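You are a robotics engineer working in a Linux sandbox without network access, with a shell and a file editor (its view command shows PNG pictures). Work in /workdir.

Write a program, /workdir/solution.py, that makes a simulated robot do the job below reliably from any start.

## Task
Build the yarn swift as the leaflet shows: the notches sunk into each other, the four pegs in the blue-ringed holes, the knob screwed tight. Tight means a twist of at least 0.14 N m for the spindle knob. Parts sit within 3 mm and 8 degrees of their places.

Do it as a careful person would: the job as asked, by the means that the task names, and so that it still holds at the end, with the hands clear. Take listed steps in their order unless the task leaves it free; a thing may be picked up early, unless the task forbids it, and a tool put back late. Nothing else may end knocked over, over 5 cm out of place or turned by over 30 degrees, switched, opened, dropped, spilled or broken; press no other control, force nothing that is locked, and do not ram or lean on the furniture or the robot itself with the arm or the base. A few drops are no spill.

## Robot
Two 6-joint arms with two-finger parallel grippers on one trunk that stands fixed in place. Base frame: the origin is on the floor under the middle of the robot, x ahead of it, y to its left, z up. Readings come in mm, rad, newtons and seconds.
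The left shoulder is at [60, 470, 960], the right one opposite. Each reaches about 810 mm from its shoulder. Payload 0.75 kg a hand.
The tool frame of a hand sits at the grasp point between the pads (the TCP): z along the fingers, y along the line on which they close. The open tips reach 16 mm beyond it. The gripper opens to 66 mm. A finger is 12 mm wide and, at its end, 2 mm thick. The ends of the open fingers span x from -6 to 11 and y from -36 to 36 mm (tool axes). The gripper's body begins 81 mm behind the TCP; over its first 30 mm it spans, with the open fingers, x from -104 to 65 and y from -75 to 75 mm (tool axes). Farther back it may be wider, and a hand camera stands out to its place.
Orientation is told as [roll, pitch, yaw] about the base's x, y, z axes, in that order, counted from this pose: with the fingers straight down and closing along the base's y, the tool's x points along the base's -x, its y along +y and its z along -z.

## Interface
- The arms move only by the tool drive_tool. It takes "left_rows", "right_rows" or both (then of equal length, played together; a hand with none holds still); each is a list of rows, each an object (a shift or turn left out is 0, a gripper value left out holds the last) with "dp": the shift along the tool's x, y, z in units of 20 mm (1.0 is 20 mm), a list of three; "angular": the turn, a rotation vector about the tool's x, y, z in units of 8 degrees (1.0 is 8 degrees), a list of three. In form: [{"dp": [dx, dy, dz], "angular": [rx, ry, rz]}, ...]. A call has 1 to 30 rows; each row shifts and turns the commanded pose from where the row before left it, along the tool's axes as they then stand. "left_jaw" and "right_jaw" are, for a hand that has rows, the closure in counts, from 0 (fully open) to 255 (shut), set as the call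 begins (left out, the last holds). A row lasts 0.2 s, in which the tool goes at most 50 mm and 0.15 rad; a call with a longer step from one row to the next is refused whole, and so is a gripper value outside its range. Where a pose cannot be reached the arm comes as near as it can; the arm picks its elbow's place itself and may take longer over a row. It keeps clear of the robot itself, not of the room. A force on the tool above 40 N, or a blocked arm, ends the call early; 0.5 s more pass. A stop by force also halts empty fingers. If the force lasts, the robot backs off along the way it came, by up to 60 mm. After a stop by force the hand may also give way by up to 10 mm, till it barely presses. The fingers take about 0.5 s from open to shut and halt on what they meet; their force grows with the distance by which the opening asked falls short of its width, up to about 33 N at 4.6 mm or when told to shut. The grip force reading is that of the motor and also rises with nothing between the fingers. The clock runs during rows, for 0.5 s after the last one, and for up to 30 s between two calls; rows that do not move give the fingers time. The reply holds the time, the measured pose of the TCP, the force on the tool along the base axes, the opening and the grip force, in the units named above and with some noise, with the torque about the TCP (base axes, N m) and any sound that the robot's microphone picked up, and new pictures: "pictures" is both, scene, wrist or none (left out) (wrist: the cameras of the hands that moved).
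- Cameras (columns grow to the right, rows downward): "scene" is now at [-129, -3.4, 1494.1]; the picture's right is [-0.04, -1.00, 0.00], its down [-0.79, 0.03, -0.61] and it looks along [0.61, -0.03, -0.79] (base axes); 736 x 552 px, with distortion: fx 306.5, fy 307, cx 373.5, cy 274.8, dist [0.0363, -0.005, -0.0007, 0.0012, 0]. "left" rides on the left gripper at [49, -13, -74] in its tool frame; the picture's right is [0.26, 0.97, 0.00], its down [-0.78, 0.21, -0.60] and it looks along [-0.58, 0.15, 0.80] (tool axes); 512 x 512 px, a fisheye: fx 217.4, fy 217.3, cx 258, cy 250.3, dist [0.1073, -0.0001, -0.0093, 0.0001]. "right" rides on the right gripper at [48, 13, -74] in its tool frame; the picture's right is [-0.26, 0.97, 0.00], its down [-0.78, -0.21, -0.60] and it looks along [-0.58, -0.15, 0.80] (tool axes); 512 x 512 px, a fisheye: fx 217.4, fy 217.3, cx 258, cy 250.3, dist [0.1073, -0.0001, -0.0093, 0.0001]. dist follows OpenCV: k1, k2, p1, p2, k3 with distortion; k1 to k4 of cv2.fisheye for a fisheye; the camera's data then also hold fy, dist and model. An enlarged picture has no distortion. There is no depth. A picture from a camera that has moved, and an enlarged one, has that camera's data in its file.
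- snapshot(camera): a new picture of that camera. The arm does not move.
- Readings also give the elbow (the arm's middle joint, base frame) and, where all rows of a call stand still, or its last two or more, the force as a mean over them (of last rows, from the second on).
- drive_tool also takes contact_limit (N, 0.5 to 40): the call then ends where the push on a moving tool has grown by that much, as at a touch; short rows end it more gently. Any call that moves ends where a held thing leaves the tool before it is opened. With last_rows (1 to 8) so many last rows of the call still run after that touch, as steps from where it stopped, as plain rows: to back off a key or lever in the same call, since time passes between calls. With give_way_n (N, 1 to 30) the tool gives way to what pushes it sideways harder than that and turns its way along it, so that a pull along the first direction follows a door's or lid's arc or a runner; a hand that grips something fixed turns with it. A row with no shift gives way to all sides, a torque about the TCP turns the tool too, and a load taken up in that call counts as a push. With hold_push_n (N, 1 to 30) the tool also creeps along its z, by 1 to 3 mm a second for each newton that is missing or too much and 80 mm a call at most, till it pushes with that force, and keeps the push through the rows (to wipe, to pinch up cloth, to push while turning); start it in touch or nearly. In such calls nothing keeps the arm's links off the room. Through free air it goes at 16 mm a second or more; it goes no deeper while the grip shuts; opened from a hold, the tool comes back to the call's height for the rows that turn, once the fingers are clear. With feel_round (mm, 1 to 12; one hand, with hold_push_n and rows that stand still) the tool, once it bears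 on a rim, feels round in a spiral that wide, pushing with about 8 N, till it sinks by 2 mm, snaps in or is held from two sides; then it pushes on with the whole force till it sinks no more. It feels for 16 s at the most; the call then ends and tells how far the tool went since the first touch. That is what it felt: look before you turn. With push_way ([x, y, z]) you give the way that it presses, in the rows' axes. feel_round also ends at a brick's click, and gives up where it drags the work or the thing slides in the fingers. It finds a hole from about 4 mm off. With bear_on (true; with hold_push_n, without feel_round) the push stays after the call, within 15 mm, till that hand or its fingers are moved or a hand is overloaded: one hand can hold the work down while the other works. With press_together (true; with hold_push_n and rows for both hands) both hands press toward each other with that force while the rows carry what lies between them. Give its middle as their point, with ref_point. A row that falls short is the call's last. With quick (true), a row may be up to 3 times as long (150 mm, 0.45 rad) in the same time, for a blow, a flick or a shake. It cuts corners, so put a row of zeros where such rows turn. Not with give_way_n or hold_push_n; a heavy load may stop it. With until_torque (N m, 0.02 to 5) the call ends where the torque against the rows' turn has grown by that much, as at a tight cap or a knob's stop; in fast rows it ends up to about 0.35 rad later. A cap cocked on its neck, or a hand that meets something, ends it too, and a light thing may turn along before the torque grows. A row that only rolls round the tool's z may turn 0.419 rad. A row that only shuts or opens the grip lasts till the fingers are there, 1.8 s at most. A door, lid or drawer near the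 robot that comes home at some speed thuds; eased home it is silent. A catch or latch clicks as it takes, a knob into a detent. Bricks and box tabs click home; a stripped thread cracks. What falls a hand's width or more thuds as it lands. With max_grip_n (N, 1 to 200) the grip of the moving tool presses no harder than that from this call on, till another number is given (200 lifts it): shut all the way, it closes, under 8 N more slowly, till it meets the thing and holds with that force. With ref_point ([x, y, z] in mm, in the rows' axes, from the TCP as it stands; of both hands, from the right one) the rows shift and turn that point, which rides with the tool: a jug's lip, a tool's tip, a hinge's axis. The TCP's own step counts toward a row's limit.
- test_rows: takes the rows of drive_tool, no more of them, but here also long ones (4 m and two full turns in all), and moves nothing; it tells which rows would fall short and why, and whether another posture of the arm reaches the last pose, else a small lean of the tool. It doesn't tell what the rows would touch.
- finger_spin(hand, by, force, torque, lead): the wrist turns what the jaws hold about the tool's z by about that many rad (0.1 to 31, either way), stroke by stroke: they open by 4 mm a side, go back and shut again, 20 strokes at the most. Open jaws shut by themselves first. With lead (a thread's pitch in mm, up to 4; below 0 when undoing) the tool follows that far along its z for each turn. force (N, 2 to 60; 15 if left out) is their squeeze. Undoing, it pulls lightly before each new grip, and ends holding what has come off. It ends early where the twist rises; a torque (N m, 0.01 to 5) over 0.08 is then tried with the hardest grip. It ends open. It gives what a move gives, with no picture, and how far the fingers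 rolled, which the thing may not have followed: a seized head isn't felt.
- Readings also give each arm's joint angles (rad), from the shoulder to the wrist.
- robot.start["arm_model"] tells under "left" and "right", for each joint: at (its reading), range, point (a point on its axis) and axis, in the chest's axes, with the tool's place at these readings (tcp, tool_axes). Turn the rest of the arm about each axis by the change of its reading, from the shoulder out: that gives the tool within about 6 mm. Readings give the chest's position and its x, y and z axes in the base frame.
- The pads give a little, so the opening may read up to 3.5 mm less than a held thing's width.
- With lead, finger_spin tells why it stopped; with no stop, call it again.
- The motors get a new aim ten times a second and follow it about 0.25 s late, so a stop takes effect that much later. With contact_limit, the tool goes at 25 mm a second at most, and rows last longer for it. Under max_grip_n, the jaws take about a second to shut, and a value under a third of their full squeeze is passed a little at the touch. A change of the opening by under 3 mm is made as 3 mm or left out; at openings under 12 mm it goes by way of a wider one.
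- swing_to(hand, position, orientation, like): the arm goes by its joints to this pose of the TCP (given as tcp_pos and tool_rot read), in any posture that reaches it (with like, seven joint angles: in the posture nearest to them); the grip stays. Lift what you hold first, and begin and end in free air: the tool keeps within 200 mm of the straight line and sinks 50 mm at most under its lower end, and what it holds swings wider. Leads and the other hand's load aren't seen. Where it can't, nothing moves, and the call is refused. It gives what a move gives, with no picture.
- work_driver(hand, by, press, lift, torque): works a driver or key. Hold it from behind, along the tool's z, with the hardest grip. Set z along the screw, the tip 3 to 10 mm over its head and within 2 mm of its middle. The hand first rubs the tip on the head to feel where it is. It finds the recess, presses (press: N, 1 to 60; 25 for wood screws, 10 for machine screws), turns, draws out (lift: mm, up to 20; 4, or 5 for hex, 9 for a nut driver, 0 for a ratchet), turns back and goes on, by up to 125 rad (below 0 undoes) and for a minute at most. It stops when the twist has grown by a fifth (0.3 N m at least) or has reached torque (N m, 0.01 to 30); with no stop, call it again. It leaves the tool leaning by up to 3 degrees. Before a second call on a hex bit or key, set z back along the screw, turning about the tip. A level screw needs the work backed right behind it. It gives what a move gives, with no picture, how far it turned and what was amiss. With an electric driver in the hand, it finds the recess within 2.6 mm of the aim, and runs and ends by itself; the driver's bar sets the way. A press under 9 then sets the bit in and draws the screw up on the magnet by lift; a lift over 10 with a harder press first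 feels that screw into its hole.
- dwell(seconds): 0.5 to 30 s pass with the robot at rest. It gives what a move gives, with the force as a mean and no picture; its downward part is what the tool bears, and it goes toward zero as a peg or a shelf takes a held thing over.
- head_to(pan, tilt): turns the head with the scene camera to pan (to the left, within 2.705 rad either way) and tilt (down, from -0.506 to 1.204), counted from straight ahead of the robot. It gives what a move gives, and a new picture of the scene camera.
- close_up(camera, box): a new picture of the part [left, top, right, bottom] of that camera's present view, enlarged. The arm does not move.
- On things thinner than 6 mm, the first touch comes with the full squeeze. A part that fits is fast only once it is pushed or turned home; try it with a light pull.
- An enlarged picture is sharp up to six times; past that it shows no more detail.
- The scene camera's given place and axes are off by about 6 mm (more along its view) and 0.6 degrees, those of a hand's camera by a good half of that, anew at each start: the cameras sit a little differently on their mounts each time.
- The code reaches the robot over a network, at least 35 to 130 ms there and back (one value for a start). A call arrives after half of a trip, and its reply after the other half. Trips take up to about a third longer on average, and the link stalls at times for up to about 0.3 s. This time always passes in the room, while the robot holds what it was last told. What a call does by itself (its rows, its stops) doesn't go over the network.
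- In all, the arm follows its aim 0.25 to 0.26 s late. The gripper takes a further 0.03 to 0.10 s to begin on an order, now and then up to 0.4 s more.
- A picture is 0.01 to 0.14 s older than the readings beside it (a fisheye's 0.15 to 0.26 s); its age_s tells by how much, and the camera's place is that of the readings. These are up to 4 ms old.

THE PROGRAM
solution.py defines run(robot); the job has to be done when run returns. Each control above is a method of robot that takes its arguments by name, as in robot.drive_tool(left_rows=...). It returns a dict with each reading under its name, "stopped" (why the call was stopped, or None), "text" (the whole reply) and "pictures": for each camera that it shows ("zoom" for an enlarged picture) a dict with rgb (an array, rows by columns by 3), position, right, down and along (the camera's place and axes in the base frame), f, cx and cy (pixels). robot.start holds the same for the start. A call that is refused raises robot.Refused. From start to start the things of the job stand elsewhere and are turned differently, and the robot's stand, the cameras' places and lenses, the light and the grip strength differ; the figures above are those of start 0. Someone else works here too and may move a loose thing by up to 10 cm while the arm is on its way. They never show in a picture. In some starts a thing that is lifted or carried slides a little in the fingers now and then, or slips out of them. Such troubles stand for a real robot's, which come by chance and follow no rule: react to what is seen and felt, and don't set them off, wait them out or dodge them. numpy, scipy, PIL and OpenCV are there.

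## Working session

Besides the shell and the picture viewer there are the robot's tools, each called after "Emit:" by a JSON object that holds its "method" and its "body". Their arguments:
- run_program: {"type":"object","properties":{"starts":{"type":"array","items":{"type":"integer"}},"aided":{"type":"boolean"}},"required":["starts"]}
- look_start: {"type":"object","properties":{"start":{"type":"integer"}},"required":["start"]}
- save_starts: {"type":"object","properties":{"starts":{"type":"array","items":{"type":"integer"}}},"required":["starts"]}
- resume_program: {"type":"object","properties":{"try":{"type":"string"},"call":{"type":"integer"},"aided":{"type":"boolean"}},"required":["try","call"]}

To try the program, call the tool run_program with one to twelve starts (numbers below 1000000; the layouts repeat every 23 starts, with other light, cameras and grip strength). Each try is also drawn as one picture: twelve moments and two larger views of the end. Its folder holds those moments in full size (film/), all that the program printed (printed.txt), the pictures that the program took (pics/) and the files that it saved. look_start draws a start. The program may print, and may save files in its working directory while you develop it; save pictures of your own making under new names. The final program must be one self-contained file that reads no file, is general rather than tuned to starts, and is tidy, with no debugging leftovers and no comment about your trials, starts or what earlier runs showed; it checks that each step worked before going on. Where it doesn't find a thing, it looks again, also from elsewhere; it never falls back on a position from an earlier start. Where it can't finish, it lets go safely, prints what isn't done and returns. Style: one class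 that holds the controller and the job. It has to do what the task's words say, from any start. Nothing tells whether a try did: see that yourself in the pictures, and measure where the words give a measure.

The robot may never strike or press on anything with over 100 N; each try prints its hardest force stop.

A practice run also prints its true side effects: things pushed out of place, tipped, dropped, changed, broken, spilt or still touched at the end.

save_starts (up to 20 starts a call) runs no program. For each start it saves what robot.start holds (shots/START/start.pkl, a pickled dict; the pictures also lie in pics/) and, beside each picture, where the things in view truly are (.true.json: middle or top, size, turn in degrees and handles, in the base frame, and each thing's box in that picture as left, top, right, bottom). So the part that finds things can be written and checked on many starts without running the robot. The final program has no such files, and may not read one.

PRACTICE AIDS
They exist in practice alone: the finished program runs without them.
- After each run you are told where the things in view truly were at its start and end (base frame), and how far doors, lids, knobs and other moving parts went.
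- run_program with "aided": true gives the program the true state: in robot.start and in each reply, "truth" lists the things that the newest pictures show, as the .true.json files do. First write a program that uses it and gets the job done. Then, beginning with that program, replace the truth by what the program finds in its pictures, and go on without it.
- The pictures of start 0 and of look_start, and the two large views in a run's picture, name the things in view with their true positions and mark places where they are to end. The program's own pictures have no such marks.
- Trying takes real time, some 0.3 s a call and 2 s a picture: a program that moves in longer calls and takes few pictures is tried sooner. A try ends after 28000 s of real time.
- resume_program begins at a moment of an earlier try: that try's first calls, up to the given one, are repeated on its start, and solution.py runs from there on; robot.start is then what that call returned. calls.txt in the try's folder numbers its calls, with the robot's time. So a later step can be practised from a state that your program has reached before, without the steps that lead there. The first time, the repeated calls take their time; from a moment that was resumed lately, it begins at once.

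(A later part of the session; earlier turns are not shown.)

```bash
cd /workdir && wc -l src/* dev/*.py && cat dev/mk.sh && cat src/a_head.py src/b_arm.py
```

```text
   470 src/a_head.py
   141 src/b_arm.py
    66 src/c_find.py
   192 src/d_plan.py
   384 src/e_job.py
   465 src/f_job.py
    52 dev/base.py
    10 dev/col.py
    55 dev/dry.py
   105 dev/exp.py
    23 dev/exp_survey.py
    26 dev/lay.py
     9 dev/mont.py
    25 dev/rect.py
     5 dev/sub.py
    32 dev/t1.py
    45 dev/t10.py
    31 dev/t11.py
    18 dev/t12.py
    11 dev/t13.py
    10 dev/t14.py
    20 dev/t15.py
    12 dev/t16.py
    26 dev/t2.py
    11 dev/t3.py
     7 dev/t4.py
    13 dev/t5.py
    20 dev/t6.py
    31 dev/t7.py
    10 dev/t8.py
     8 dev/t9.py
    30 dev/viz.py
    19 dev/x1.py
    24 dev/x2.py
    16 dev/x3.py
    24 dev/x4.py
     4 dev/x5.py
    18 dev/x6.py
  2468 total
#!/bin/bash
cd /workdir; cat src/[a-z]_*.py "$@" > solution.py; python -c "import ast;ast.parse(open('solution.py').read())"
"""Builds the yarn swift of the leaflet with two soft arms and three cameras.

Lengths are in mm, angles in rad, poses are 4 x 4 matrices.
"""
import itertools
from types import SimpleNamespace

import cv2
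import numpy as np
from scipy.linalg import block_diag
from scipy.spatial.transform import Rotation

DEG = np.pi / 180
UP = np.array([0.0, 0.0, 1.0])
TOOL_DOWN = np.diag([-1.0, 1.0, -1.0])
JOINTS = [0, 1, 3, 4, 5, 6]
SIDES = {'left': 1, 'right': -1}
TABLE = 740.0

# Look of each material against the table: log red/green, log blue/green, log green.
LOOKS = {
    'table': (0.0, 0.0, 0.0), 'walnut': (0.54, -0.07, -0.35), 'beech': (0.35, -0.12, 0.48),
    'cherry': (0.77, -0.24, -0.05), 'blue': (0.1, 0.55, -0.1), 'nylon': (0.24, 0.16, 0.65),
    'black': (0.24, 0.12, -0.88), 'red': (1.52, -0.03, -1.03), 'peg': (0.42, -0.25, 0.13),
    'block': (0.59, -0.31, -0.14), 'hole': (0.55, -0.2, -1.25), 'head': (0.0, 0.0, 0.0),
    'finger': (0.26, 0.16, -1.1), 'unknown': (0.0, 0.0, 0.0),
}
MATERIAL = {name: number for number, name in enumerate(LOOKS)}
LOOK = np.array(list(LOOKS.values()))


# ---------------------------------------------------------------- rigid motions

def rigid(shift=(0, 0, 0), turn=(0, 0, 0)):
    pose = np.eye(4)
    pose[:3, :3] = cv2.Rodrigues(np.array(turn, float))[0]
    pose[:3, 3] = shift
    return pose


def flat(x, y, z, yaw=0.0):
    return rigid((x, y, z), (0, 0, yaw))


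def inverse(pose):
    result = np.eye(4)
    result[:3, :3] = pose[:3, :3].T
    result[:3, 3] = -pose[:3, :3].T @ pose[:3, 3]
    return result


def carry(pose, points):
    return np.asarray(points, float) @ pose[:3, :3].T + pose[:3, 3]


def turn_of(matrix):
    return Rotation.from_matrix(matrix[:3, :3]).as_rotvec()


def twist_of(pose):
    return np.r_[pose[:3, 3], turn_of(pose)]


def yaw_of(pose):
    return np.arctan2(pose[1, 0], pose[0, 0])


def tilt_of(pose):
    return np.arccos(np.clip(pose[2, 2], -1, 1))


def wrap(angle, period=2 * np.pi):
    return (angle + period / 2) % period - period / 2


def unit(vectors):
    return vectors / (np.linalg.norm(vectors, axis=-1, keepdims=True) + 1e-12)


def moved(pose, shift):
    return rigid(shift) @ pose


def tool_pose(position, heading, lean=0.0):
    """A tool whose camera is on the side opposite to heading; its fingers lean toward heading."""
    pose = flat(*position, heading) @ rigid(turn=(0, -lean, 0))
    pose[:3, :3] = pose[:3, :3] @ TOOL_DOWN
    return pose


# ---------------------------------------------------------------- shapes

def line_samples(start, end, spacing=1.0):
    count = max(1, int(np.linalg.norm(end - start) / spacing))
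    points = start + np.outer((np.arange(count) + 0.5) / count, end - start)
    return np.hstack([points, np.tile((end - start) / count, (count, 1))])


def circle_samples(centre, radius, first=(1, 0, 0), second=(0, 1, 0)):
    count = max(24, int(8 * radius))
    angles = np.arange(count)[:, None] * 2 * np.pi / count
    out = np.cos(angles) * first + np.sin(angles) * second
    along = np.cos(angles) * second - np.sin(angles) * first
    return np.hstack([centre + radius * out, along * radius * 2 * np.pi / count])


def wedge(material, low, high):
    """A convex solid between two level rectangles, each (x0, x1, y0, y1, z)."""
    rings = [np.array([[x0, y0, z], [x1, y0, z], [x1, y1, z], [x0, y1, z]], float)
             for x0, x1, y0, y1, z in (low, high)]
    planes = [[0, 0, -1, -low[4]], [0, 0, 1, high[4]]]
    edges = []
    for k in range(4):
        a, b, c, d = rings[0][k], rings[0][(k + 1) % 4], rings[1][k], rings[1][(k + 1) % 4]
        normal = unit(np.cross(b - a, c - a))
        planes.append([*normal, normal @ a])
        edges += [line_samples(a, b), line_samples(c, d), line_samples(a, c)]
    return SimpleNamespace(kind='wedge', material=MATERIAL[material], planes=np.array(planes, float),
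                           edges=np.vstack(edges), corners=np.vstack(rings))


def box(material, x0, x1, y0, y1, z0, z1):
    return wedge(material, (x0, x1, y0, y1, z0), (x0, x1, y0, y1, z1))


def rod(material, radius, z0, z1, top_radius=None):
    """An upright cylinder, or a cone if its top has another radius."""
    radii = (radius, top_radius or radius)
    slope, widest = (radii[1] - radius) / (z1 - z0), max(radii)
    return SimpleNamespace(kind='rod', material=MATERIAL[material], slope=slope, radius=radius - slope * z0,
                           planes=np.array([[0, 0, -1, -z0], [0, 0, 1, z1]], float),
                           edges=np.vstack([circle_samples((0, 0, z), r) for z, r in zip((z0, z1), radii)]),
                           corners=np.array([[-widest, -widest, z0], [widest, widest, z1]]))


def notched_bar(material, x0, x1, width, height, notch_up):
    half, gap = width / 2, width / 2 + 0.5
    whole, cut = ((0, height / 2), (height / 2, height))[::1 if notch_up else -1]
    return [box(material, x0, x1, -half, half, *whole), box(material, x0, -gap, -half, half, *cut),
            box(material, gap, x1, -half, half, *cut)]


def frame(name, solids=(), discs=(), top=-np.inf, parent=None):
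    """A node of the world model. A disc is (material, x, z, radius), painted on a top face."""
    edges = [solid.edges for solid in solids] + [circle_samples((x, 0, z), r) for _, x, z, r in discs]
    corners = np.vstack([solid.corners for solid in solids] or [np.zeros((1, 3))])
    return SimpleNamespace(name=name, solids=solids, discs=discs, top=top, parent=parent, pose=np.eye(4),
                           edges=np.vstack(edges or [np.zeros((0, 6))]),
                           low=corners.min(0), high=corners.max(0))


def lineage(node):
    return [] if node is None else [node] + lineage(node.parent)


def carries(node, other):
    """Whether the other node is this one or moves with it."""
    return any(node is above for above in lineage(other))


def world(node):
    return np.eye(4) if node is None else world(node.parent) @ node.pose


def attach(node, parent):
    node.pose, node.parent = inverse(world(parent)) @ world(node), parent


RING_RADIUS = 110.0
POST_RADIUS = 182.0
SPINDLE_TOP = 90.0
BLOCK_PITCH = 43.0


def kit():
    """The parts, each with its origin in the middle of its underside, on its own axis."""
    def arm_discs(material, middle):
        discs = [('hole', 0, middle, 4.4)]
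        for side in (1, -1):
            discs += [('blue', side * RING_RADIUS, 18, 10.4), (material, side * RING_RADIUS, 18, 5.6)]
            discs += [('hole', side * x, 18, 4.9) for x in (75, RING_RADIUS, 145)]
        return discs

    def stick(material, length):
        return [rod(material, 2.9, 0, 2.5, 4.6), rod(material, 4.6, 2.5, 16), rod(material, 7, 16, length)]

    spindle = [rod('unknown', 4, 10, 78), rod('unknown', 3.2, 78, SPINDLE_TOP)]
    parts = [
        frame('long foot', notched_bar('walnut', -120, 200, 36, 20, True) + spindle,
              [('hole', POST_RADIUS, 20, 4.9)], 20),
        frame('short foot', notched_bar('walnut', -120, 120, 36, 20, False), [('hole', 0, 20, 4.4)], 20),
        frame('spacer', [rod('walnut', 17, 1, 29), rod('walnut', 16, 0, 30)], [('hole', 0, 30, 5.3)], 29),
        frame('lower arm', notched_bar('beech', -160, 160, 30, 18, True), arm_discs('beech', 9), 18),
        frame('upper arm', notched_bar('cherry', -160, 160, 30, 18, False), arm_discs('cherry', 18), 18),
        frame('washer', [rod('nylon', 16, 0, 10)], [('hole', 0, 10, 4.4)]),
        frame('knob', [rod('black', 15, 0, 14), rod('black', 14.3, 14, 19.5)]),
        frame('block', [box('block', -105, 105, -30, 30, 0, 24)], top=24),
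        frame('post', stick('red', 101) + [rod('head', 7, 101, 106, 5), box('unknown', -9.5, 9.5, -1.5, 1.5, 106, 125)]),
    ]
    head = [rod('head', 6.3, 94, 98.8, 8.5), rod('head', 8.5, 98.8, 104), rod('head', 8.5, 104, 109, 5)]
    parts += [frame(f'peg {k}', stick('peg', 94) + head) for k in range(1, 5)]
    return {part.name: part for part in parts}


def finger(side, hand):
    """One finger in tool axes, with its inner face at y = 0."""
    def level(x0, x1, inner, outer, z):
        return (x0, x1, *sorted((side * inner, side * outer)), z)

    middle = level(-12.7, 13.6, 2.9, 15.3, -14)
    return frame('finger', [wedge('finger', middle, level(-2.3, 8.1, 0.1, 0.4, 16.2)),
                            wedge('unknown', level(-36, 26, 6, 42, -81), middle),
                            wedge('unknown', level(5, 24, 10, 36, -81), level(5, 23, 10, 35, -38))], parent=hand)


# ---------------------------------------------------------------- rays and pictures

def enter_solid(solid, origin, rays):
    """How far along each ray the solid begins (inf on a miss)."""
    slope = rays @ solid.planes[:, :3].T
    slope[np.abs(slope) < 1e-9] = 1e-9
    cut = (solid.planes[:, 3] - solid.planes[:, :3] @ origin) / slope
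    near, far = np.where(slope < 0, cut, 0).max(1), np.where(slope > 0, cut, np.inf).min(1)
    if solid.kind == 'rod':
        radius, widening = solid.radius + solid.slope * origin[2], solid.slope * rays[:, 2]
        a, b = (rays[:, :2] ** 2).sum(1) - widening ** 2 + 1e-12, rays[:, :2] @ origin[:2] - radius * widening
        square = b * b - a * (origin[:2] @ origin[:2] - radius ** 2)
        first, last = ((sign * np.sqrt(np.maximum(square, 0)) - b) / a for sign in (-1, 1))
        near = np.where(square > 0, np.where((a > 0) | (widening > 0), np.maximum(near, first), near), np.inf)
        far = np.where((a > 0) | (widening < 0), np.minimum(far, last), far)
    return np.where((near < far) & (near > 0), near, np.inf)


def trace(bodies, origin, rays):
    """Distance, material and body number of the first thing on each ray; -1 is the table."""
    depth = np.where(rays[:, 2] < -0.05, (TABLE - 0.5 - origin[2]) / np.minimum(rays[:, 2], -0.05), 1e5)
    material = np.where(depth < 1e5, MATERIAL['table'], MATERIAL['unknown'])
    owner = np.full(len(rays), -1)
    depth = depth + 1e5
    for number, body in enumerate(bodies):
        back = inverse(world(body))
        start, ways = carry(back, origin), rays @ back[:3, :3].T + 1e-12
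        a, b = (body.low - start) / ways, (body.high - start) / ways
        rows = np.flatnonzero(np.minimum(a, b).max(1) <= np.maximum(a, b).min(1))
        if not len(rows):
            continue
        for solid in body.solids:
            near = enter_solid(solid, start, ways[rows])
            first = near < depth[rows]
            depth[rows[first]], material[rows[first]], owner[rows[first]] = near[first], solid.material, number
        rows = rows[owner[rows] == number]
        hits = start + ways[rows] * depth[rows, None]
        for paint, x, z, radius in body.discs:
            inside = (np.abs(hits[:, 2] - z) < 0.01) & (np.hypot(hits[:, 0] - x, hits[:, 1]) < radius)
            material[rows[inside]] = MATERIAL[paint]
    return depth, material, owner


def outline_samples(body, eye):
    """Points and steps along every line that can bound the body, seen from eye (body axes)."""
    samples = [body.edges]
    for solid in body.solids:
        cosine = (solid.radius + solid.slope * eye[2]) / np.hypot(*eye[:2]) if solid.kind == 'rod' else 1
        if abs(cosine) < 1:
            for angle in np.arctan2(eye[1], eye[0]) + np.arccos(cosine) * np.array([1, -1]):
                out = np.array([np.cos(angle), np.sin(angle), 0])
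                samples.append(line_samples(*((solid.radius + solid.slope * z) * out + z * UP for z in solid.corners[:, 2])))
    return np.vstack(samples)


def project(picture, points):
    """Pixels of points given in the camera's axes, and whether they are in the picture."""
    x, y, z = points[..., 0], points[..., 1], points[..., 2]
    if picture.get('model') == 'fisheye':
        off = np.hypot(x, y) + 1e-9
        angle = np.arctan2(off, z)
        scale = angle * np.polyval(np.r_[picture['dist'][::-1], 1], angle ** 2) / off
        u, v, seen = x * scale, y * scale, angle < 62 * DEG
    else:
        seen = z > 1
        u, v = x / np.maximum(z, 1), y / np.maximum(z, 1)
        if picture.get('model') == 'radial':
            k1, k2, p1, p2, k3 = picture['dist']
            square = np.minimum(u * u + v * v, 4)
            scale = 1 + square * (k1 + square * (k2 + square * k3))
            u, v = (u * scale + 2 * p1 * u * v + p2 * (square + 2 * u * u),
                    v * scale + p1 * (square + 2 * v * v) + 2 * p2 * u * v)
    u, v = picture['f'] * u + picture['cx'], picture.get('fy', picture['f']) * v + picture['cy']
    height, width = picture['rgb'].shape[:2]
    return np.stack([u, v], -1), seen & (u > 3) & (u < width - 4) & (v > 3) & (v < height - 4)


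def given_pose(picture):
    pose = np.eye(4)
    axes = np.array([picture['right'], picture['down'], picture['along']], float).T
    pose[:3, :3], pose[:3, 3] = Rotation.from_matrix(axes).as_matrix(), picture['position']
    return pose


def sample(image, pixels):
    grid = np.asarray(pixels, np.float32).reshape(-1, 2)
    padded = np.resize(grid, ((len(grid) // 1024 + 1) * 1024, 2)).reshape(-1, 1024, 2)
    values = cv2.remap(image, padded, None, cv2.INTER_LINEAR, borderMode=cv2.BORDER_REPLICATE)
    return values.reshape(padded.size // 2, -1)[:len(grid)].reshape(*np.shape(pixels)[:-1], *image.shape[2:])


def table_colour(rgb):
    pixels = rgb[::3, ::3].reshape(-1, 3).astype(float)
    green = (pixels[:, 1] > 1.1 * pixels[:, 0] + 4) & (pixels[:, 1] > 1.02 * pixels[:, 2])
    return np.median(pixels[green], 0) if green.mean() > 0.02 else np.array([85.0, 120.0, 100.0])


def looks_of(balanced):
    logs = np.log(balanced + 0.08) - np.log(1.08)
    return np.stack([logs[..., 0] - logs[..., 1], logs[..., 2] - logs[..., 1], logs[..., 1]], -1)


def develop(picture, camera):
    """Ties a picture to its camera's node and balances its colours on the table."""
    balanced = (picture['rgb'] / table_colour(picture['rgb'])).astype(np.float32)
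    return dict(picture, camera=camera, balanced=balanced)


def expected_edges(picture, bodies, spacing=4.0, narrow=0.0):
    """The borders between materials that the model expects in a picture.

    A border's probe picks out its change of look; a head's border has none, as any change will do.
< truncated lines 370-380 >
...sum(length * seen) // spacing, prepend=0) > 0)
        found.append(np.column_stack([local[keep, :3], points[keep], steps[keep], np.full(keep.sum(), number)]))
    found = np.vstack(found)
    points, owner = found[:, 3:6], found[:, 9].astype(int)
    distance = np.linalg.norm(points - eye, axis=1)
    across = unit(np.cross(found[:, 6:9], points - eye)) * 0.05
    rays = unit(np.vstack([points - across, points + across]) - eye)
    depth, material, hit = (v.reshape(2, -1) for v in trace(bodies, eye, rays))
    blind = (material == MATERIAL['head']).any(0)
    keep = (material[0] != material[1]) & np.where(blind, hit[0] != hit[1], (material != MATERIAL['unknown']).all(0))
    keep &= ((hit == owner) & (np.abs(depth - distance) < 1.5)).any(0) & (depth > distance - 1.5).all(0)
    pixels = project(picture, carry(back, points[keep]))[0]
    along = unit(project(picture, carry(back, (points + 0.1 * found[:, 6:9])[keep]))[0] - pixels)
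    normal = along[:, ::-1] * (1, -1)
    beside = project(picture, carry(back, (points + across)[keep]))[0] - pixels
    normal *= np.sign((normal * beside).sum(1))[:, None]
    before, after = material[:, keep]
    contrast = LOOK[after] - LOOK[before]
    weighted = contrast * (1, 0.7, 0.2)
    size = (weighted * contrast).sum(1)
    probe = weighted / np.maximum(size, 1e-6)[:, None]
    for shaded, sign in ((after, -1), (before, 1)):
        probe[shaded == MATERIAL['hole']] = (0, 0, sign)
    probe[blind[keep]] = 0
    above = found[keep, :3]
    above[:, 2] = np.maximum(above[:, 2], np.array([body.top for body in bodies])[owner[keep]])
    above = placed(SimpleNamespace(local=above, owner=owner[keep]), bodies)
    side = np.abs(((project(picture, carry(back, above))[0] - pixels) * normal).sum(1))
    useful = ((size > 0.03) | blind[keep]) & ((side < 0.7) | (side > narrow))
    return SimpleNamespace(local=found[keep, :3][useful], owner=owner[keep][useful], pixels=pixels[useful],
                           normal=normal[useful], probe=probe[useful])


def measure_edges(picture, edges, reach):
    """For each expected border: how far along its normal it lies in the picture, and how clear it is."""
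    steps = np.arange(-reach - 3, reach + 3.1, 0.5)
    along = edges.normal[:, None, ::-1] * (1, -1)
    line = edges.pixels[:, None] + steps[:, None] * edges.normal[:, None]
    colour = sum(sample(picture['balanced'], line + k * along) for k in (-1, 0, 1)) / 3
    look = looks_of(colour)
    change = look[:, 9:-3] - look[:, 3:-9]
    rise = np.where(edges.probe.any(1)[:, None], (change * edges.probe[:, None]).sum(2),
                    np.linalg.norm(change * (2, 2, 1), axis=2))
    best = (rise * np.exp(-0.5 * (steps[6:-6] / (1.2 * reach)) ** 2)).argmax(1)
    rows = np.arange(len(best))[:, None]
    window = colour[rows, best[:, None] + np.arange(13)]
    change = window[:, 10] - window[:, 2]
    share = (window * change[:, None]).sum(2)
    slope = np.maximum(np.diff(share, axis=1)[:, 2:10], 0) ** 2 + 1e-12
    fine = (slope * np.arange(-1.75, 1.8, 0.5)).sum(1) / slope.sum(1)
    return steps[6 + best] + fine, rise[rows[:, 0], best]


def placed(edges, bodies):
    poses = np.array([world(body) for body in bodies])[edges.owner]
    return np.einsum('nij,nj->ni', poses[:, :3, :3], edges.local) + poses[:, :3, 3]


def fit(pictures, bodies, free, reaches=(8, 4, 2), priors=None):
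    """Moves the nodes in free, [(node, covariance in its own axes)], till the model matches the pictures.

    Returns per body how many borders were expected and how many were found where they belong,
    and the covariance of the nodes' poses."""
    root = block_diag(*(np.linalg.cholesky(doubt + 1e-14 * np.eye(6)) for _, doubt in free))
    priors = priors or [node.pose.copy() for node, _ in free]
    for reach in reaches:
        views = []
        for picture in pictures:
            edges = expected_edges(picture, bodies, narrow=reach + 6)
            offset, clarity = measure_edges(picture, edges, reach)
            views.append((picture, edges, offset, clarity > 0.2))
        for scale in (reach, reach / 2, max(reach / 4, 0.6), max(reach / 4, 0.6)):
            matrix = np.eye(len(root))
            vector = -np.linalg.solve(root, np.concatenate([twist_of(inverse(prior) @ node.pose)
                                                            for prior, (node, _) in zip(priors, free)]))
            counts = np.zeros((len(bodies), 2))
            for picture, edges, offset, clear in views:
                points, back = placed(edges, bodies), inverse(world(picture['camera']))
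                shifted = points + np.vstack([np.zeros(3), 0.01 * np.eye(3)])[:, None]
                across = ((project(picture, carry(back, shifted))[0] - edges.pixels) * edges.normal).sum(2)
                miss, gradient = offset - across[0], (across[1:] - across[0]).T / 0.01
                columns = []
                for node, _ in free:
                    follows = np.array([carries(node, body) for body in bodies], float) - carries(node, picture['camera'])
                    pose = world(node)
                    turned = gradient @ pose[:3, :3] * follows[edges.owner, None]
                    columns += [turned, np.cross(carry(inverse(pose), points), turned)]
                jacobian = np.hstack(columns) @ root
                weight = clear / (1 + (miss / scale) ** 2) ** 2 / scale ** 2 * 0.36
                matrix += jacobian.T @ (jacobian * weight[:, None])
                vector += jacobian.T @ (weight * miss)
                np.add.at(counts, edges.owner, np.column_stack([np.ones(len(miss)), clear & (np.abs(miss) < 1.3)]))
            step = root @ np.linalg.solve(matrix, vector)
            for (node, _), change in zip(free, step.reshape(-1, 6)):
                node.pose = node.pose @ rigid(change[:3], change[3:])
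    tally = {body.name: count for body, count in zip(bodies, counts)}
    return tally, root @ np.linalg.solve(matrix, root.T)


def search(picture, bodies, node, poses, width=3.0):
    """Gives the node that pose, of those offered, under which the picture's borders match best."""
    edges = expected_edges(picture, bodies, 7.0)
    points, start = placed(edges, bodies), world(node)
    is_camera = carries(node, picture['camera'])
    follows = np.array([carries(node, body) != is_camera for body in bodies])[edges.owner]
    if not follows.any():
        return
    points, normal, probe = points[follows], edges.normal[follows] * width, edges.probe[follows]
    changes = world(node.parent) @ np.array(poses) @ inverse(start)
    changes = inverse(world(picture['camera'])) @ (np.linalg.inv(changes) if is_camera else changes)
    look = cv2.GaussianBlur(looks_of(picture['balanced']).astype(np.float32), (0, 0), width / 2)
    scores = []
    for batch in np.array_split(changes, len(changes) * len(points) // 200000 + 1):
        pixels, seen = project(picture, np.einsum('kij,nj->kni', batch[:, :3, :3], points) + batch[:, None, :3, 3])
        rise = ((sample(look, pixels + normal) - sample(look, pixels - normal)) * probe).sum(2)
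        scores.append((np.clip(rise, -0.6, 0.6) * seen).mean(1))
    node.pose = np.array(poses[np.concatenate(scores).argmax()])


def doubt_of(across, height, tilt, yaw):
    return np.diag(np.array([across, across, height, tilt, tilt, yaw], float) ** 2)


def sliding(part, across):
    """The covariance, in its own axes, of a part that may have slid this far on the table."""
    back = np.kron(np.eye(2), world(part)[:3, :3].T)
    return back @ doubt_of(across, 0.05, 0.001, across / 130) @ back.T


def spread(pose, *ranges):
    """Poses around this one, on a grid of (reach, step) for each of its own six coordinates."""
    axes = [np.arange(-round(r[0] / r[1]), round(r[0] / r[1]) + 1) * r[1] if r else [0] for r in ranges]
    return [pose @ rigid(change[:3], change[3:]) for change in itertools.product(*axes)]


# ---------------------------------------------------------------- arms

JOINT_AXES = np.eye(3)[[2, 1, 1, 0, 1, 0]]
JOINT_PACE = np.array([0.05, 0.06, 0.09, 0.1, 0.1, 0.1])
FLANGE = rigid(turn=(0, np.pi / 2, 0))

# How far each joint trails its command: its droop and its friction, and how both grow with its load.
LAGS = np.array([[0, 0, 2, 0], [-10, -43, 13, 13], [-9, 0, 7, 0], [0, 0, 2.5, 0], [0, 0, 2.5, 0], [0, 0, 2, 0]]) / 1000
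LAG_SIGMAS = np.array([[4, 0, 1, 0], [8, 15, 4, 4], [8, 0, 3, 0], [4, 5, 2, 0], [4, 5, 1.5, 0], [4, 0, 1.5, 0]]) / 1000

# How far the arm may differ from its readings: joint zeros, joint sag, base, tool, and a local rest.
ERROR_SIGMAS = np.array([[0.025, 0.025, 0.025, 0.035, 0.035, 0.08], [0.02] * 6, [12, 12, 3, 0.005, 0.005, 0.005],
                         [1, 1, 1, 0.006, 0.006, 0.006], [0.8, 0.8, 0.8, 0.003, 0.003, 0.003]])


def read_pose(reply, side):
    pose = rigid(reply[side + '_tcp_pos'])
    pose[:3, :3] = Rotation.from_euler('xyz', reply[side + '_tool_rot']).as_matrix() @ TOOL_DOWN
    return pose


def chain(arm, joints):
    """The tool's pose, the joints' axes and the joints' places at these angles."""
    pose, axes, points = rigid(arm.shoulder), [], []
    for axis, angle, length in zip(JOINT_AXES, joints, arm.lengths):
        axes.append(pose[:3, :3] @ axis)
        points.append(pose[:3, 3].copy())
        pose = pose @ rigid(turn=axis * angle)
        pose[:3, 3] += length * pose[:3, 0]
    return pose @ FLANGE, np.array(axes), np.array(points)


def solve(arm, poses):
    """The joint angles, elbow up, for one tool pose or many."""
    _, upper, fore, _, _, hand = arm.lengths
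    x, y, z = np.moveaxis(poses[..., :3, 3] - hand * poses[..., :3, 2] - arm.shoulder, -1, 0)
    swing = np.arctan2(y, x)
    bend = np.arccos(np.clip((x * x + y * y + z * z - upper ** 2 - fore ** 2) / (2 * upper * fore), -1, 1))
    lift = -np.arctan2(z, np.hypot(x, y)) - np.arctan2(fore * np.sin(bend), upper + fore * np.cos(bend))
    forearm = Rotation.from_euler('ZY', np.stack([swing, lift + bend], -1)).as_matrix()
    rest = np.swapaxes(forearm, -1, -2) @ poses[..., :3, :3] @ FLANGE[:3, :3].T
    return np.stack([swing, lift, bend, np.arctan2(rest[..., 1, 0], -rest[..., 2, 0]),
                     np.arccos(np.clip(rest[..., 0, 0], -1, 1)), np.arctan2(rest[..., 0, 1], rest[..., 0, 2])], -1)


def make_arm(start, side):
    model, chest = start['arm_model'][side], np.array(start['chest position'])
    points, tcp = np.array(model['point'])[JOINTS] + chest, np.array(model['tcp']) + chest
    upper, fore, hand = np.linalg.norm(np.diff([points[1], points[2], points[4], tcp], axis=0), axis=1)
    arm = SimpleNamespace(side=side, shoulder=points[1], lengths=(0, upper, fore, 0, 0, hand))
    arm.joints = solve(arm, read_pose(start, side))
    sense = np.sign((chain(arm, arm.joints)[1] * np.array(model['axis'])[JOINTS]).sum(1))
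    travel = (np.array(model['range'])[JOINTS].T - np.array(model['at'])[JOINTS]) * sense
    arm.lowest, arm.highest = np.sort(arm.joints + travel, axis=0)
    arm.lowest[[2, 4]] = 0.2
    arm.command = arm.joints
    arm.lags, arm.lag_doubt = LAGS.copy(), np.eye(4) * LAG_SIGMAS[:, None] ** 2
    arm.errors, arm.doubt, arm.seen_at = np.zeros((5, 6)), np.diag(ERROR_SIGMAS.ravel() ** 2), arm.joints
    arm.hand = frame(side, [box('unknown', -110, 24, -90, 90, -140, -78)])
    arm.hand.pose = read_pose(start, side)
    arm.camera = frame('camera', parent=arm.hand)
    arm.mount = inverse(arm.hand.pose) @ given_pose(start['pictures'][side])
    arm.camera.pose = arm.mount.copy()
    arm.fingers = [finger(sign, arm.hand) for sign in (1, -1)]
    arm.gap, arm.shut = start[side + '_finger_gap'], False
    arm.held = arm.hold = arm.source = None
    return arm


def error_terms(arm, joints):
    """At these readings: each joint's error, each joint's load, the base's error, the tool's error,
    and the share of the last picture's local rest that still holds."""
    zero, sag, base, tool, local = arm.errors
    pose, axes, points = chain(arm, joints)
    load = -np.cross(axes, carry(pose, (0, 0, -150)) - points)[:, 2] / 500
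    share = np.exp(-np.sum((joints - arm.seen_at) ** 2) / 0.5)
    tip = tool + share * local
    return (zero + sag * load, load, rigid(arm.shoulder + base[:3], base[3:]) @ rigid(-arm.shoulder),
            rigid(tip[:3], tip[3:]), share)


def true_pose(arm, joints):
    offset, _, base, tip, _ = error_terms(arm, joints)
    return base @ chain(arm, joints + offset)[0] @ tip


def readings_for(arm, goal):
    """The joint readings at which the tool truly has this pose."""
    joints = solve(arm, goal)
    for _ in range(3):
        offset, _, base, tip, _ = error_terms(arm, joints)
        joints = solve(arm, inverse(base) @ goal @ inverse(tip)) - offset
    return joints


def error_slopes(arm):
    """How the tool's pose, in its own axes, follows each of the arm's errors."""
    offset, load, *_ = error_terms(arm, arm.joints)
    pose, axes, points = chain(arm, arm.joints + offset)
    by_joint = np.vstack([np.cross(axes, pose[:3, 3] - points).T, axes.T])
    by_base = np.eye(6)
    by_base[:3, 3:] = np.cross(np.eye(3), pose[:3, 3] - arm.shoulder).T
    to_tool = np.kron(np.eye(2), pose[:3, :3].T)
    return np.hstack([to_tool @ np.hstack([by_joint, by_joint * load, by_base]), np.eye(6), np.eye(6)])


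def lag_terms(arm, joints, way):
    load = error_terms(arm, joints)[1] - (0, 0.7, 0.55, 0, 0, 0)
    return np.column_stack([np.ones(6), load, way * np.ones(6), way * load])


def command_for(arm, joints, way):
    """The command under which the joints come to rest at these readings, each moving the given way."""
    return joints + (lag_terms(arm, joints, way) * arm.lags).sum(1)


def learn_lags(arm, before, way):
    """Takes in how far the joints have stayed behind their command after a move through free air."""
    terms, travelled = lag_terms(arm, arm.joints, way), np.abs(arm.joints - before)
    missed = arm.command - arm.joints - (terms * arm.lags).sum(1)
    arm.lag_doubt[:, 0, 0] += (0.0008 + 0.003 * min(travelled.max(), 1)) ** 2
    cross = np.einsum('jab,jb->ja', arm.lag_doubt, terms)
    gain = cross / ((cross * terms).sum(1) + (0.002 + 0.003 * min(travelled.max(), 1)) ** 2)[:, None]
    gain *= ((way * missed > 0) | ((way != 0) & (travelled > 0.0015)))[:, None]
    arm.lags = arm.lags + gain * missed[:, None]
    arm.lag_doubt -= gain[:, :, None] * cross[:, None]


def rows_through(poses):
    steps = [twist_of(inverse(a) @ b) for a, b in zip(poses, poses[1:])]
    return [{'dp': (step[:3] / 20).round(6).tolist(), 'angular': (step[3:] / (8 * DEG)).round(6).tolist()}
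            for step in steps]


def between(start, end, step, turn=0.1):
    """Poses along the straight way, without its start."""
    shift, rotation = end[:3, 3] - start[:3, 3], turn_of(inverse(start) @ end)
    count = int(max(np.linalg.norm(shift) / step, np.linalg.norm(rotation) / turn)) + 1
    return [rigid(shift * k / count) @ start @ rigid(turn=rotation * k / count) for k in range(1, count + 1)]
```

```bash
cd /workdir && cat src/c_find.py
```

```text
# ---------------------------------------------------------------- finding things

CELL = 2.0
GRID = np.stack(np.meshgrid(np.arange(120, 820, CELL), np.arange(-820, 820, CELL), [0.0], indexing='ij'), -1)[:, :, 0]


def stitch(tiles, focal=1000.0):
    """One pinhole picture out of enlargements that share a camera."""
    corners = np.array([(np.array([[0, 0], tile['rgb'].shape[1::-1]]) - (tile['cx'], tile['cy'])) / tile['f']
                        for tile in tiles]) * focal
    low, high = corners[:, 0].min(0), corners[:, 1].max(0)
    size = tuple(int(v) for v in high - low)
    rgb = np.zeros((*size[::-1], 3), np.uint8)
    for tile, (corner, _) in zip(tiles, corners):
        warp = np.column_stack([np.eye(2) * focal / tile['f'], corner - low])
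        cv2.warpAffine(tile['rgb'], warp, size, rgb, cv2.INTER_CUBIC, cv2.BORDER_TRANSPARENT)
    return dict(tiles[0], rgb=rgb, f=focal, fy=focal, cx=-low[0], cy=-low[1])


def plan_view(picture, height):
    """The picture laid on a level plane: the look of each cell, and which cells show the table."""
    pixels, seen = project(picture, carry(inverse(world(picture['camera'])), GRID + height * UP))
    colour = sample(picture['balanced'], pixels)
    look = looks_of(colour)
    green = seen & (np.hypot(look[..., 0], look[..., 1]) < 0.14) & (look[..., 2] > -1.0)
    weights = cv2.resize(np.dstack([colour, seen]).astype(np.float32) * green[..., None], None, fx=0.125, fy=0.125,
                         interpolation=cv2.INTER_AREA)
    weights = cv2.resize(cv2.GaussianBlur(weights, (0, 0), 4), seen.shape[::-1]) + 1e-3
    return looks_of(colour * weights[..., 3:] / weights[..., :3]), seen, green


def likeness(look, material):
    """How far each look may be that material rather than the table, from 0 to 1."""
    def distance(name):
        return (((look - LOOKS[name]) / (0.17, 0.15, 0.5)) ** 2).sum(-1)

    return np.exp(-distance(material) / 6) * (distance(material) < distance('table') + 1)


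def largest(mask):
    count, labels, stats, _ = cv2.connectedComponentsWithStats(mask.astype(np.uint8), connectivity=4)
    return labels == 1 + stats[1:, cv2.CC_STAT_AREA].argmax() if count > 1 else mask


def patches(chance, length, width, count):
    """The places and yaws at which a rectangle best covers a patch of the map."""
    chance = cv2.resize(chance.astype(np.float32), None, fx=0.5, fy=0.5, interpolation=cv2.INTER_AREA)
    reach = int(length / 4 / CELL) + 4
    x, y = np.mgrid[-reach:reach + 1, -reach:reach + 1] * 2 * CELL
    yaws = np.linspace(0, np.pi, 1 if length < 1.3 * width else 48, endpoint=False)
    scores = []
    for yaw in yaws:
        outside = np.maximum(np.abs(x * np.cos(yaw) + y * np.sin(yaw)) - length / 2,
                             np.abs(y * np.cos(yaw) - x * np.sin(yaw)) - width / 2)
        inner, ring = outside < -2, (outside > 4) & (outside < 12)
        scores.append(cv2.filter2D(chance, -1, inner / inner.sum() - ring / ring.sum(), borderType=cv2.BORDER_CONSTANT))
    best, yaws = np.max(scores, 0), yaws[np.argmax(scores, 0)]
    found = []
    for _ in range(count):
        row, column = np.unravel_index(best.argmax(), best.shape)
        if best[row, column] > 0.12:
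            found.append((best[row, column], flat(*GRID[2 * row, 2 * column, :2] + CELL / 2, 0, yaws[row, column])))
        cv2.circle(best, (int(column), int(row)), max(reach // 2, 6), 0, -1)
    return found
```

```bash
cd /workdir && cat src/d_plan.py
```

```text
# ---------------------------------------------------------------- room to move

PINCH = np.array([1.0, 0.0, 8.0])
TIPS = np.array([[-2.3, 0.0, 16.2], [8.1, 0.0, 16.2]])
FULL_GAP = 66.0
FINGER_BALLS = np.array([(x, y, z, radius) for xs, y, z, radius in (
    ((0.5, 5.5), 1.0, 13.5, 2.5), ((-2, 7), 2.5, 6, 3.5), ((-3, 6), 5, -2, 5), ((-4, 6), 7.5, -12, 7.5),
    ((-6, 8), 13, -27, 12), ((-9, 9), 20, -46, 16), ((-12, 8), 22, -68, 18)) for x in xs])
HAND_BALLS = np.array([(x, y, -99, 19) for x in (-15, 15) for y in (-58, -29, 0, 29, 58)] + [
    (47, -10, -90, 21), (47, 10, -90, 21), (-78, -12, -106, 27), (-78, 12, -106, 27), (-50, 0, -122, 32),
    (0, 0, -140, 45), (0, 0, -200, 45)], float)


def finger_balls(gap):
    balls = FINGER_BALLS + (0, gap / 2, 0, 0)
    return np.vstack([balls, balls * (1, -1, 1, 1)])


def part_balls(part):
    """Balls (x, y, z, radius) that roughly fill a part, in its own axes."""
    balls = []
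    for solid in part.solids:
        low, high = solid.corners.min(0), solid.corners.max(0)
        radius = max((high - low).min() / 2, 4.0)
        counts = np.ceil((high - low) / (2.5 * radius)).astype(int)
        steps = [np.linspace(a + radius, b - radius, n) if n > 1 else [(a + b) / 2] for a, b, n in zip(low, high, counts)]
        balls += [(*point, radius) for point in itertools.product(*steps)]
    return np.array(balls)


def spread_balls(poses, balls):
    """The balls as each of these poses carries them."""
    centres = np.einsum('kij,nj->kni', poses[:, :3, :3], balls[:, :3]) + poses[:, None, :3, 3]
    return np.dstack([centres, np.broadcast_to(balls[:, 3], centres.shape[:2])])


def arm_balls(arm, poses):
    """The hand without its fingers, and the forearm, at each of these tool poses."""
    swing, lift = solve(arm, poses).T[:2]
    way = np.column_stack([np.cos(swing) * np.cos(lift), np.sin(swing) * np.cos(lift), -np.sin(lift)])
    hand = spread_balls(poses, HAND_BALLS)
    elbow = np.column_stack([arm.shoulder + arm.lengths[1] * way, np.full(len(poses), 40.0)])
    share = np.array([0.2, 0.4, 0.6, 0.8, 1.0])[:, None]
    return np.hstack([hand, hand[:, -1:] * (1 - share) + elbow[:, None] * share])


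def room(balls, bodies, enough=30.0):
    """For each set of balls, the least distance to any of the bodies, up to enough."""
    least = np.full(balls.shape[:2], enough)
    for body in bodies:
        local = carry(inverse(world(body)), balls[..., :3])
        reach = balls[..., 3:] + enough
        near = ((local > body.low - reach) & (local < body.high + reach)).all(-1)
        for solid in body.solids if near.any() else ():
            low, high = solid.corners.min(0), solid.corners.max(0)
            beyond = np.abs(local[near] - (low + high) / 2) - (high - low) / 2
            if solid.kind != 'wedge':
                beyond = np.column_stack([np.hypot(*local[near].T[:2]) - high[0], beyond[:, 2]])
            distance = np.linalg.norm(np.maximum(beyond, 0), axis=1) + np.minimum(beyond.max(1), 0)
            least[near] = np.minimum(least[near], distance - balls[near][:, 3])
    return least.min(1)


def strain(arm, poses):
    """How awkward each tool pose is for the arm; inf where it is out of reach."""
    joints = solve(arm, inverse(error_terms(arm, arm.joints)[2]) @ poses) - arm.errors[0]
    margin = np.minimum(joints - arm.lowest, arm.highest - joints)
    cost = 12 * np.maximum(0.85 - joints[..., 2], 0) ** 2 + 3 * np.maximum(0.55 - margin[..., 5], 0)
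    cost += 3 * np.maximum(0.7 - joints[..., 4], 0) + 0.3 * np.maximum(np.abs(joints[..., 3]) - 0.7, 0)
    return np.where((margin > (0.1, 0.04, 0.17, 0.2, 0.15, 0.2)).all(-1), cost, np.inf)


def crowding(distance, wanted):
    return np.where(distance > 0, 3 * np.maximum(1 - distance / wanted, 0) ** 2, np.inf)


def grip_at(point, heading, lean, up):
    """A tool that pinches this point; if it leans, it is raised till its tips reach no deeper for that."""
    pose = tool_pose(point, heading, lean) @ rigid(-PINCH)
    dip = ((point - carry(pose, TIPS)) @ up).max()
    return moved(pose, max(dip - (TIPS[0, 2] - PINCH[2]), 0) * up)


def is_bar(part):
    return part.name.endswith(('foot', 'arm'))


def is_stick(part):
    return part.name.startswith(('peg', 'post'))


def is_peg(part):
    return part.name.startswith('peg')


def width_of(part):
    return 14.0 if is_stick(part) else part.high[1] - part.low[1]


def rests_of(part):
    """The ways a part can rest on the table: its pose about the middle of its footprint, and its size there."""
    (x0, _, _), (x1, _, height), width = part.low, part.high, width_of(part)
    rests = [] if is_stick(part) else [(rigid((-(x0 + x1) / 2, 0, 0)), (x1 - x0, width, min(height, 24)))]
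    if is_stick(part) or part.name in ('spacer', 'knob'):
        rests.append((rigid((-height / 2, 0, width / 2), (0, np.pi / 2, 0)), (height, width, width)))
    return rests


def grips_of(part, to_mount):
    """The ways to hold a part: tool poses in its axes, and how much each is to be avoided."""
    headings = np.arange(24) * 15 * DEG
    if tilt_of(world(part)) > 1:
        x, height = (-2, 62) if is_stick(part) else (0, part.high[2] / 2)
        ways = [((x, 0, height), heading, sign * lean, 0)
                for heading, sign in ((0, 1), (np.pi, -1)) for lean in (48, 55, 62)]
    elif is_bar(part):
        balance = 34 if part.name == 'long foot' else 0
        height = 14 if to_mount and part.name in ('short foot', 'upper arm') else 11
        ways = [((balance + x, 0, height), heading, lean, (x / 30) ** 2)
                for x in ((0,) if to_mount else (-75, -50, -25, 0, 25, 50, 75, 100, -100))
                for heading in (0, np.pi) for lean in (-25, -12, 0, 12, 24, 35, 45)]
    elif is_stick(part):
        ways = [((0, 0, 50), heading, lean, (lean < 20) * 1.0) for heading in headings for lean in (0, 12, 24, 34, 44)]
    elif to_mount and part.name == 'knob':
        ways = [((-PINCH[0] * np.cos(heading), -PINCH[0] * np.sin(heading), 12), heading, 0, 0) for heading in headings]
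    else:
        height = {'spacer': 20, 'washer': 9.7, 'knob': 12}[part.name]
        ways = [((0, 0, height), heading, lean, 0) for heading in headings for lean in (-25, 0, 12, 24, 36, 44, 51)]
    up = world(part)[2, :3]
    return (np.array([grip_at(point, heading, lean * DEG, up) for point, heading, lean, _ in ways]),
            np.array([cost + (lean / 35) ** 2 for _, _, lean, cost in ways]))


def turns_of(part):
    """The turns about its own axis with which a part may go to its seat. Pegs bind at other turns."""
    if is_peg(part):
        return np.array([flat(0, 0, 0, (45 + 90 * k + off) * DEG) for k in range(4) for off in (0, -9, 9)])
    count = 1 if part.name == 'long foot' else 2 if is_bar(part) or part.name == 'post' else 24
    return np.array([flat(0, 0, 0, 2 * np.pi * k / count) for k in range(count)])


def bar_balls(x0, x1, radius, z, yaw=0.0):
    along = np.linspace(x0 + radius, x1 - radius, int((x1 - x0) / 22))
    return np.column_stack([along * np.cos(yaw), along * np.sin(yaw), 0 * along + z, 0 * along + radius])


def flats(xs, ys, yaws):
    return np.array([flat(x, y, TABLE, yaw) for x in xs for y in ys for yaw in yaws])


# What the swift takes up, in the long foot's axes: its feet, and its arms with the pegs.
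FEET = np.vstack([bar_balls(-120, 200, 19, 10), bar_balls(-120, 120, 19, 10, np.pi / 2)])
CROWN = np.vstack([bar_balls(-160, 160, 16, 59, yaw) for yaw in (np.pi / 4, -np.pi / 4)])
SHADE = CROWN * (1, 1, 0.2, 1)

# The steps of the leaflet: what each part sits on, where, and how far above its seat it first meets it.
SEATS = {
    'short foot': ('long foot', flat(0, 0, 0, np.pi / 2), 80), 'spacer': ('long foot', flat(0, 0, 20), 70),
    'lower arm': ('long foot', flat(0, 0, 50, np.pi / 4), 40), 'upper arm': ('lower arm', flat(0, 0, 0, np.pi / 2), 31),
    'washer': ('long foot', flat(0, 0, 68), 22), 'knob': ('long foot', flat(0, 0, 78), 12),
    'peg 1': ('lower arm', flat(RING_RADIUS, 0, 2), 16), 'peg 2': ('lower arm', flat(-RING_RADIUS, 0, 2), 16),
    'peg 3': ('upper arm', flat(RING_RADIUS, 0, 2), 16), 'peg 4': ('upper arm', flat(-RING_RADIUS, 0, 2), 16),
    'post': ('long foot', flat(POST_RADIUS, 0, 4), 16),
}
STEPS = ['overview', 'long foot', *SEATS, 'final check']
SEEK_ORDER = ['block', 'long foot', 'upper arm', 'lower arm', 'short foot', 'spacer', 'washer', 'knob', 'post',
              'peg 1', 'peg 2', 'peg 3', 'peg 4']


def place_of(name):
    """A part's place in the finished swift, in the long foot's axes."""
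    return place_of(SEATS[name][0]) @ SEATS[name][1] if name in SEATS else np.eye(4)


def drop_of(part):
    """How high above its seat the fingers leave a part: a bar may cross under them, a thread hold it up."""
    return {'short foot': 14.0, 'upper arm': 12.0, 'knob': 7.0}.get(part.name, 0.0)


def off_axis(knob):
    """Whether the held knob is too far off the wrist's axis to be screwed on."""
    return np.hypot(*carry(knob.pose, (0, 0, 6))[:2]) > 3 or tilt_of(TOOL_DOWN @ knob.pose[:3, :3]) > 6 * DEG


def in_the_way(part, sites, margin=0.0):
    """For each place of the long foot, whether this part would hinder the work there."""
    clear = room(spread_balls(sites, FEET[:14] if part.name == 'short foot' else FEET), [part])
    if part.name in ('upper arm', 'washer', 'knob'):
        clear = np.minimum(clear, room(spread_balls(sites, SHADE), [part], 60) - (0 if is_bar(part) else 28))
    return clear < margin + (14 if is_bar(part) else 24)
```

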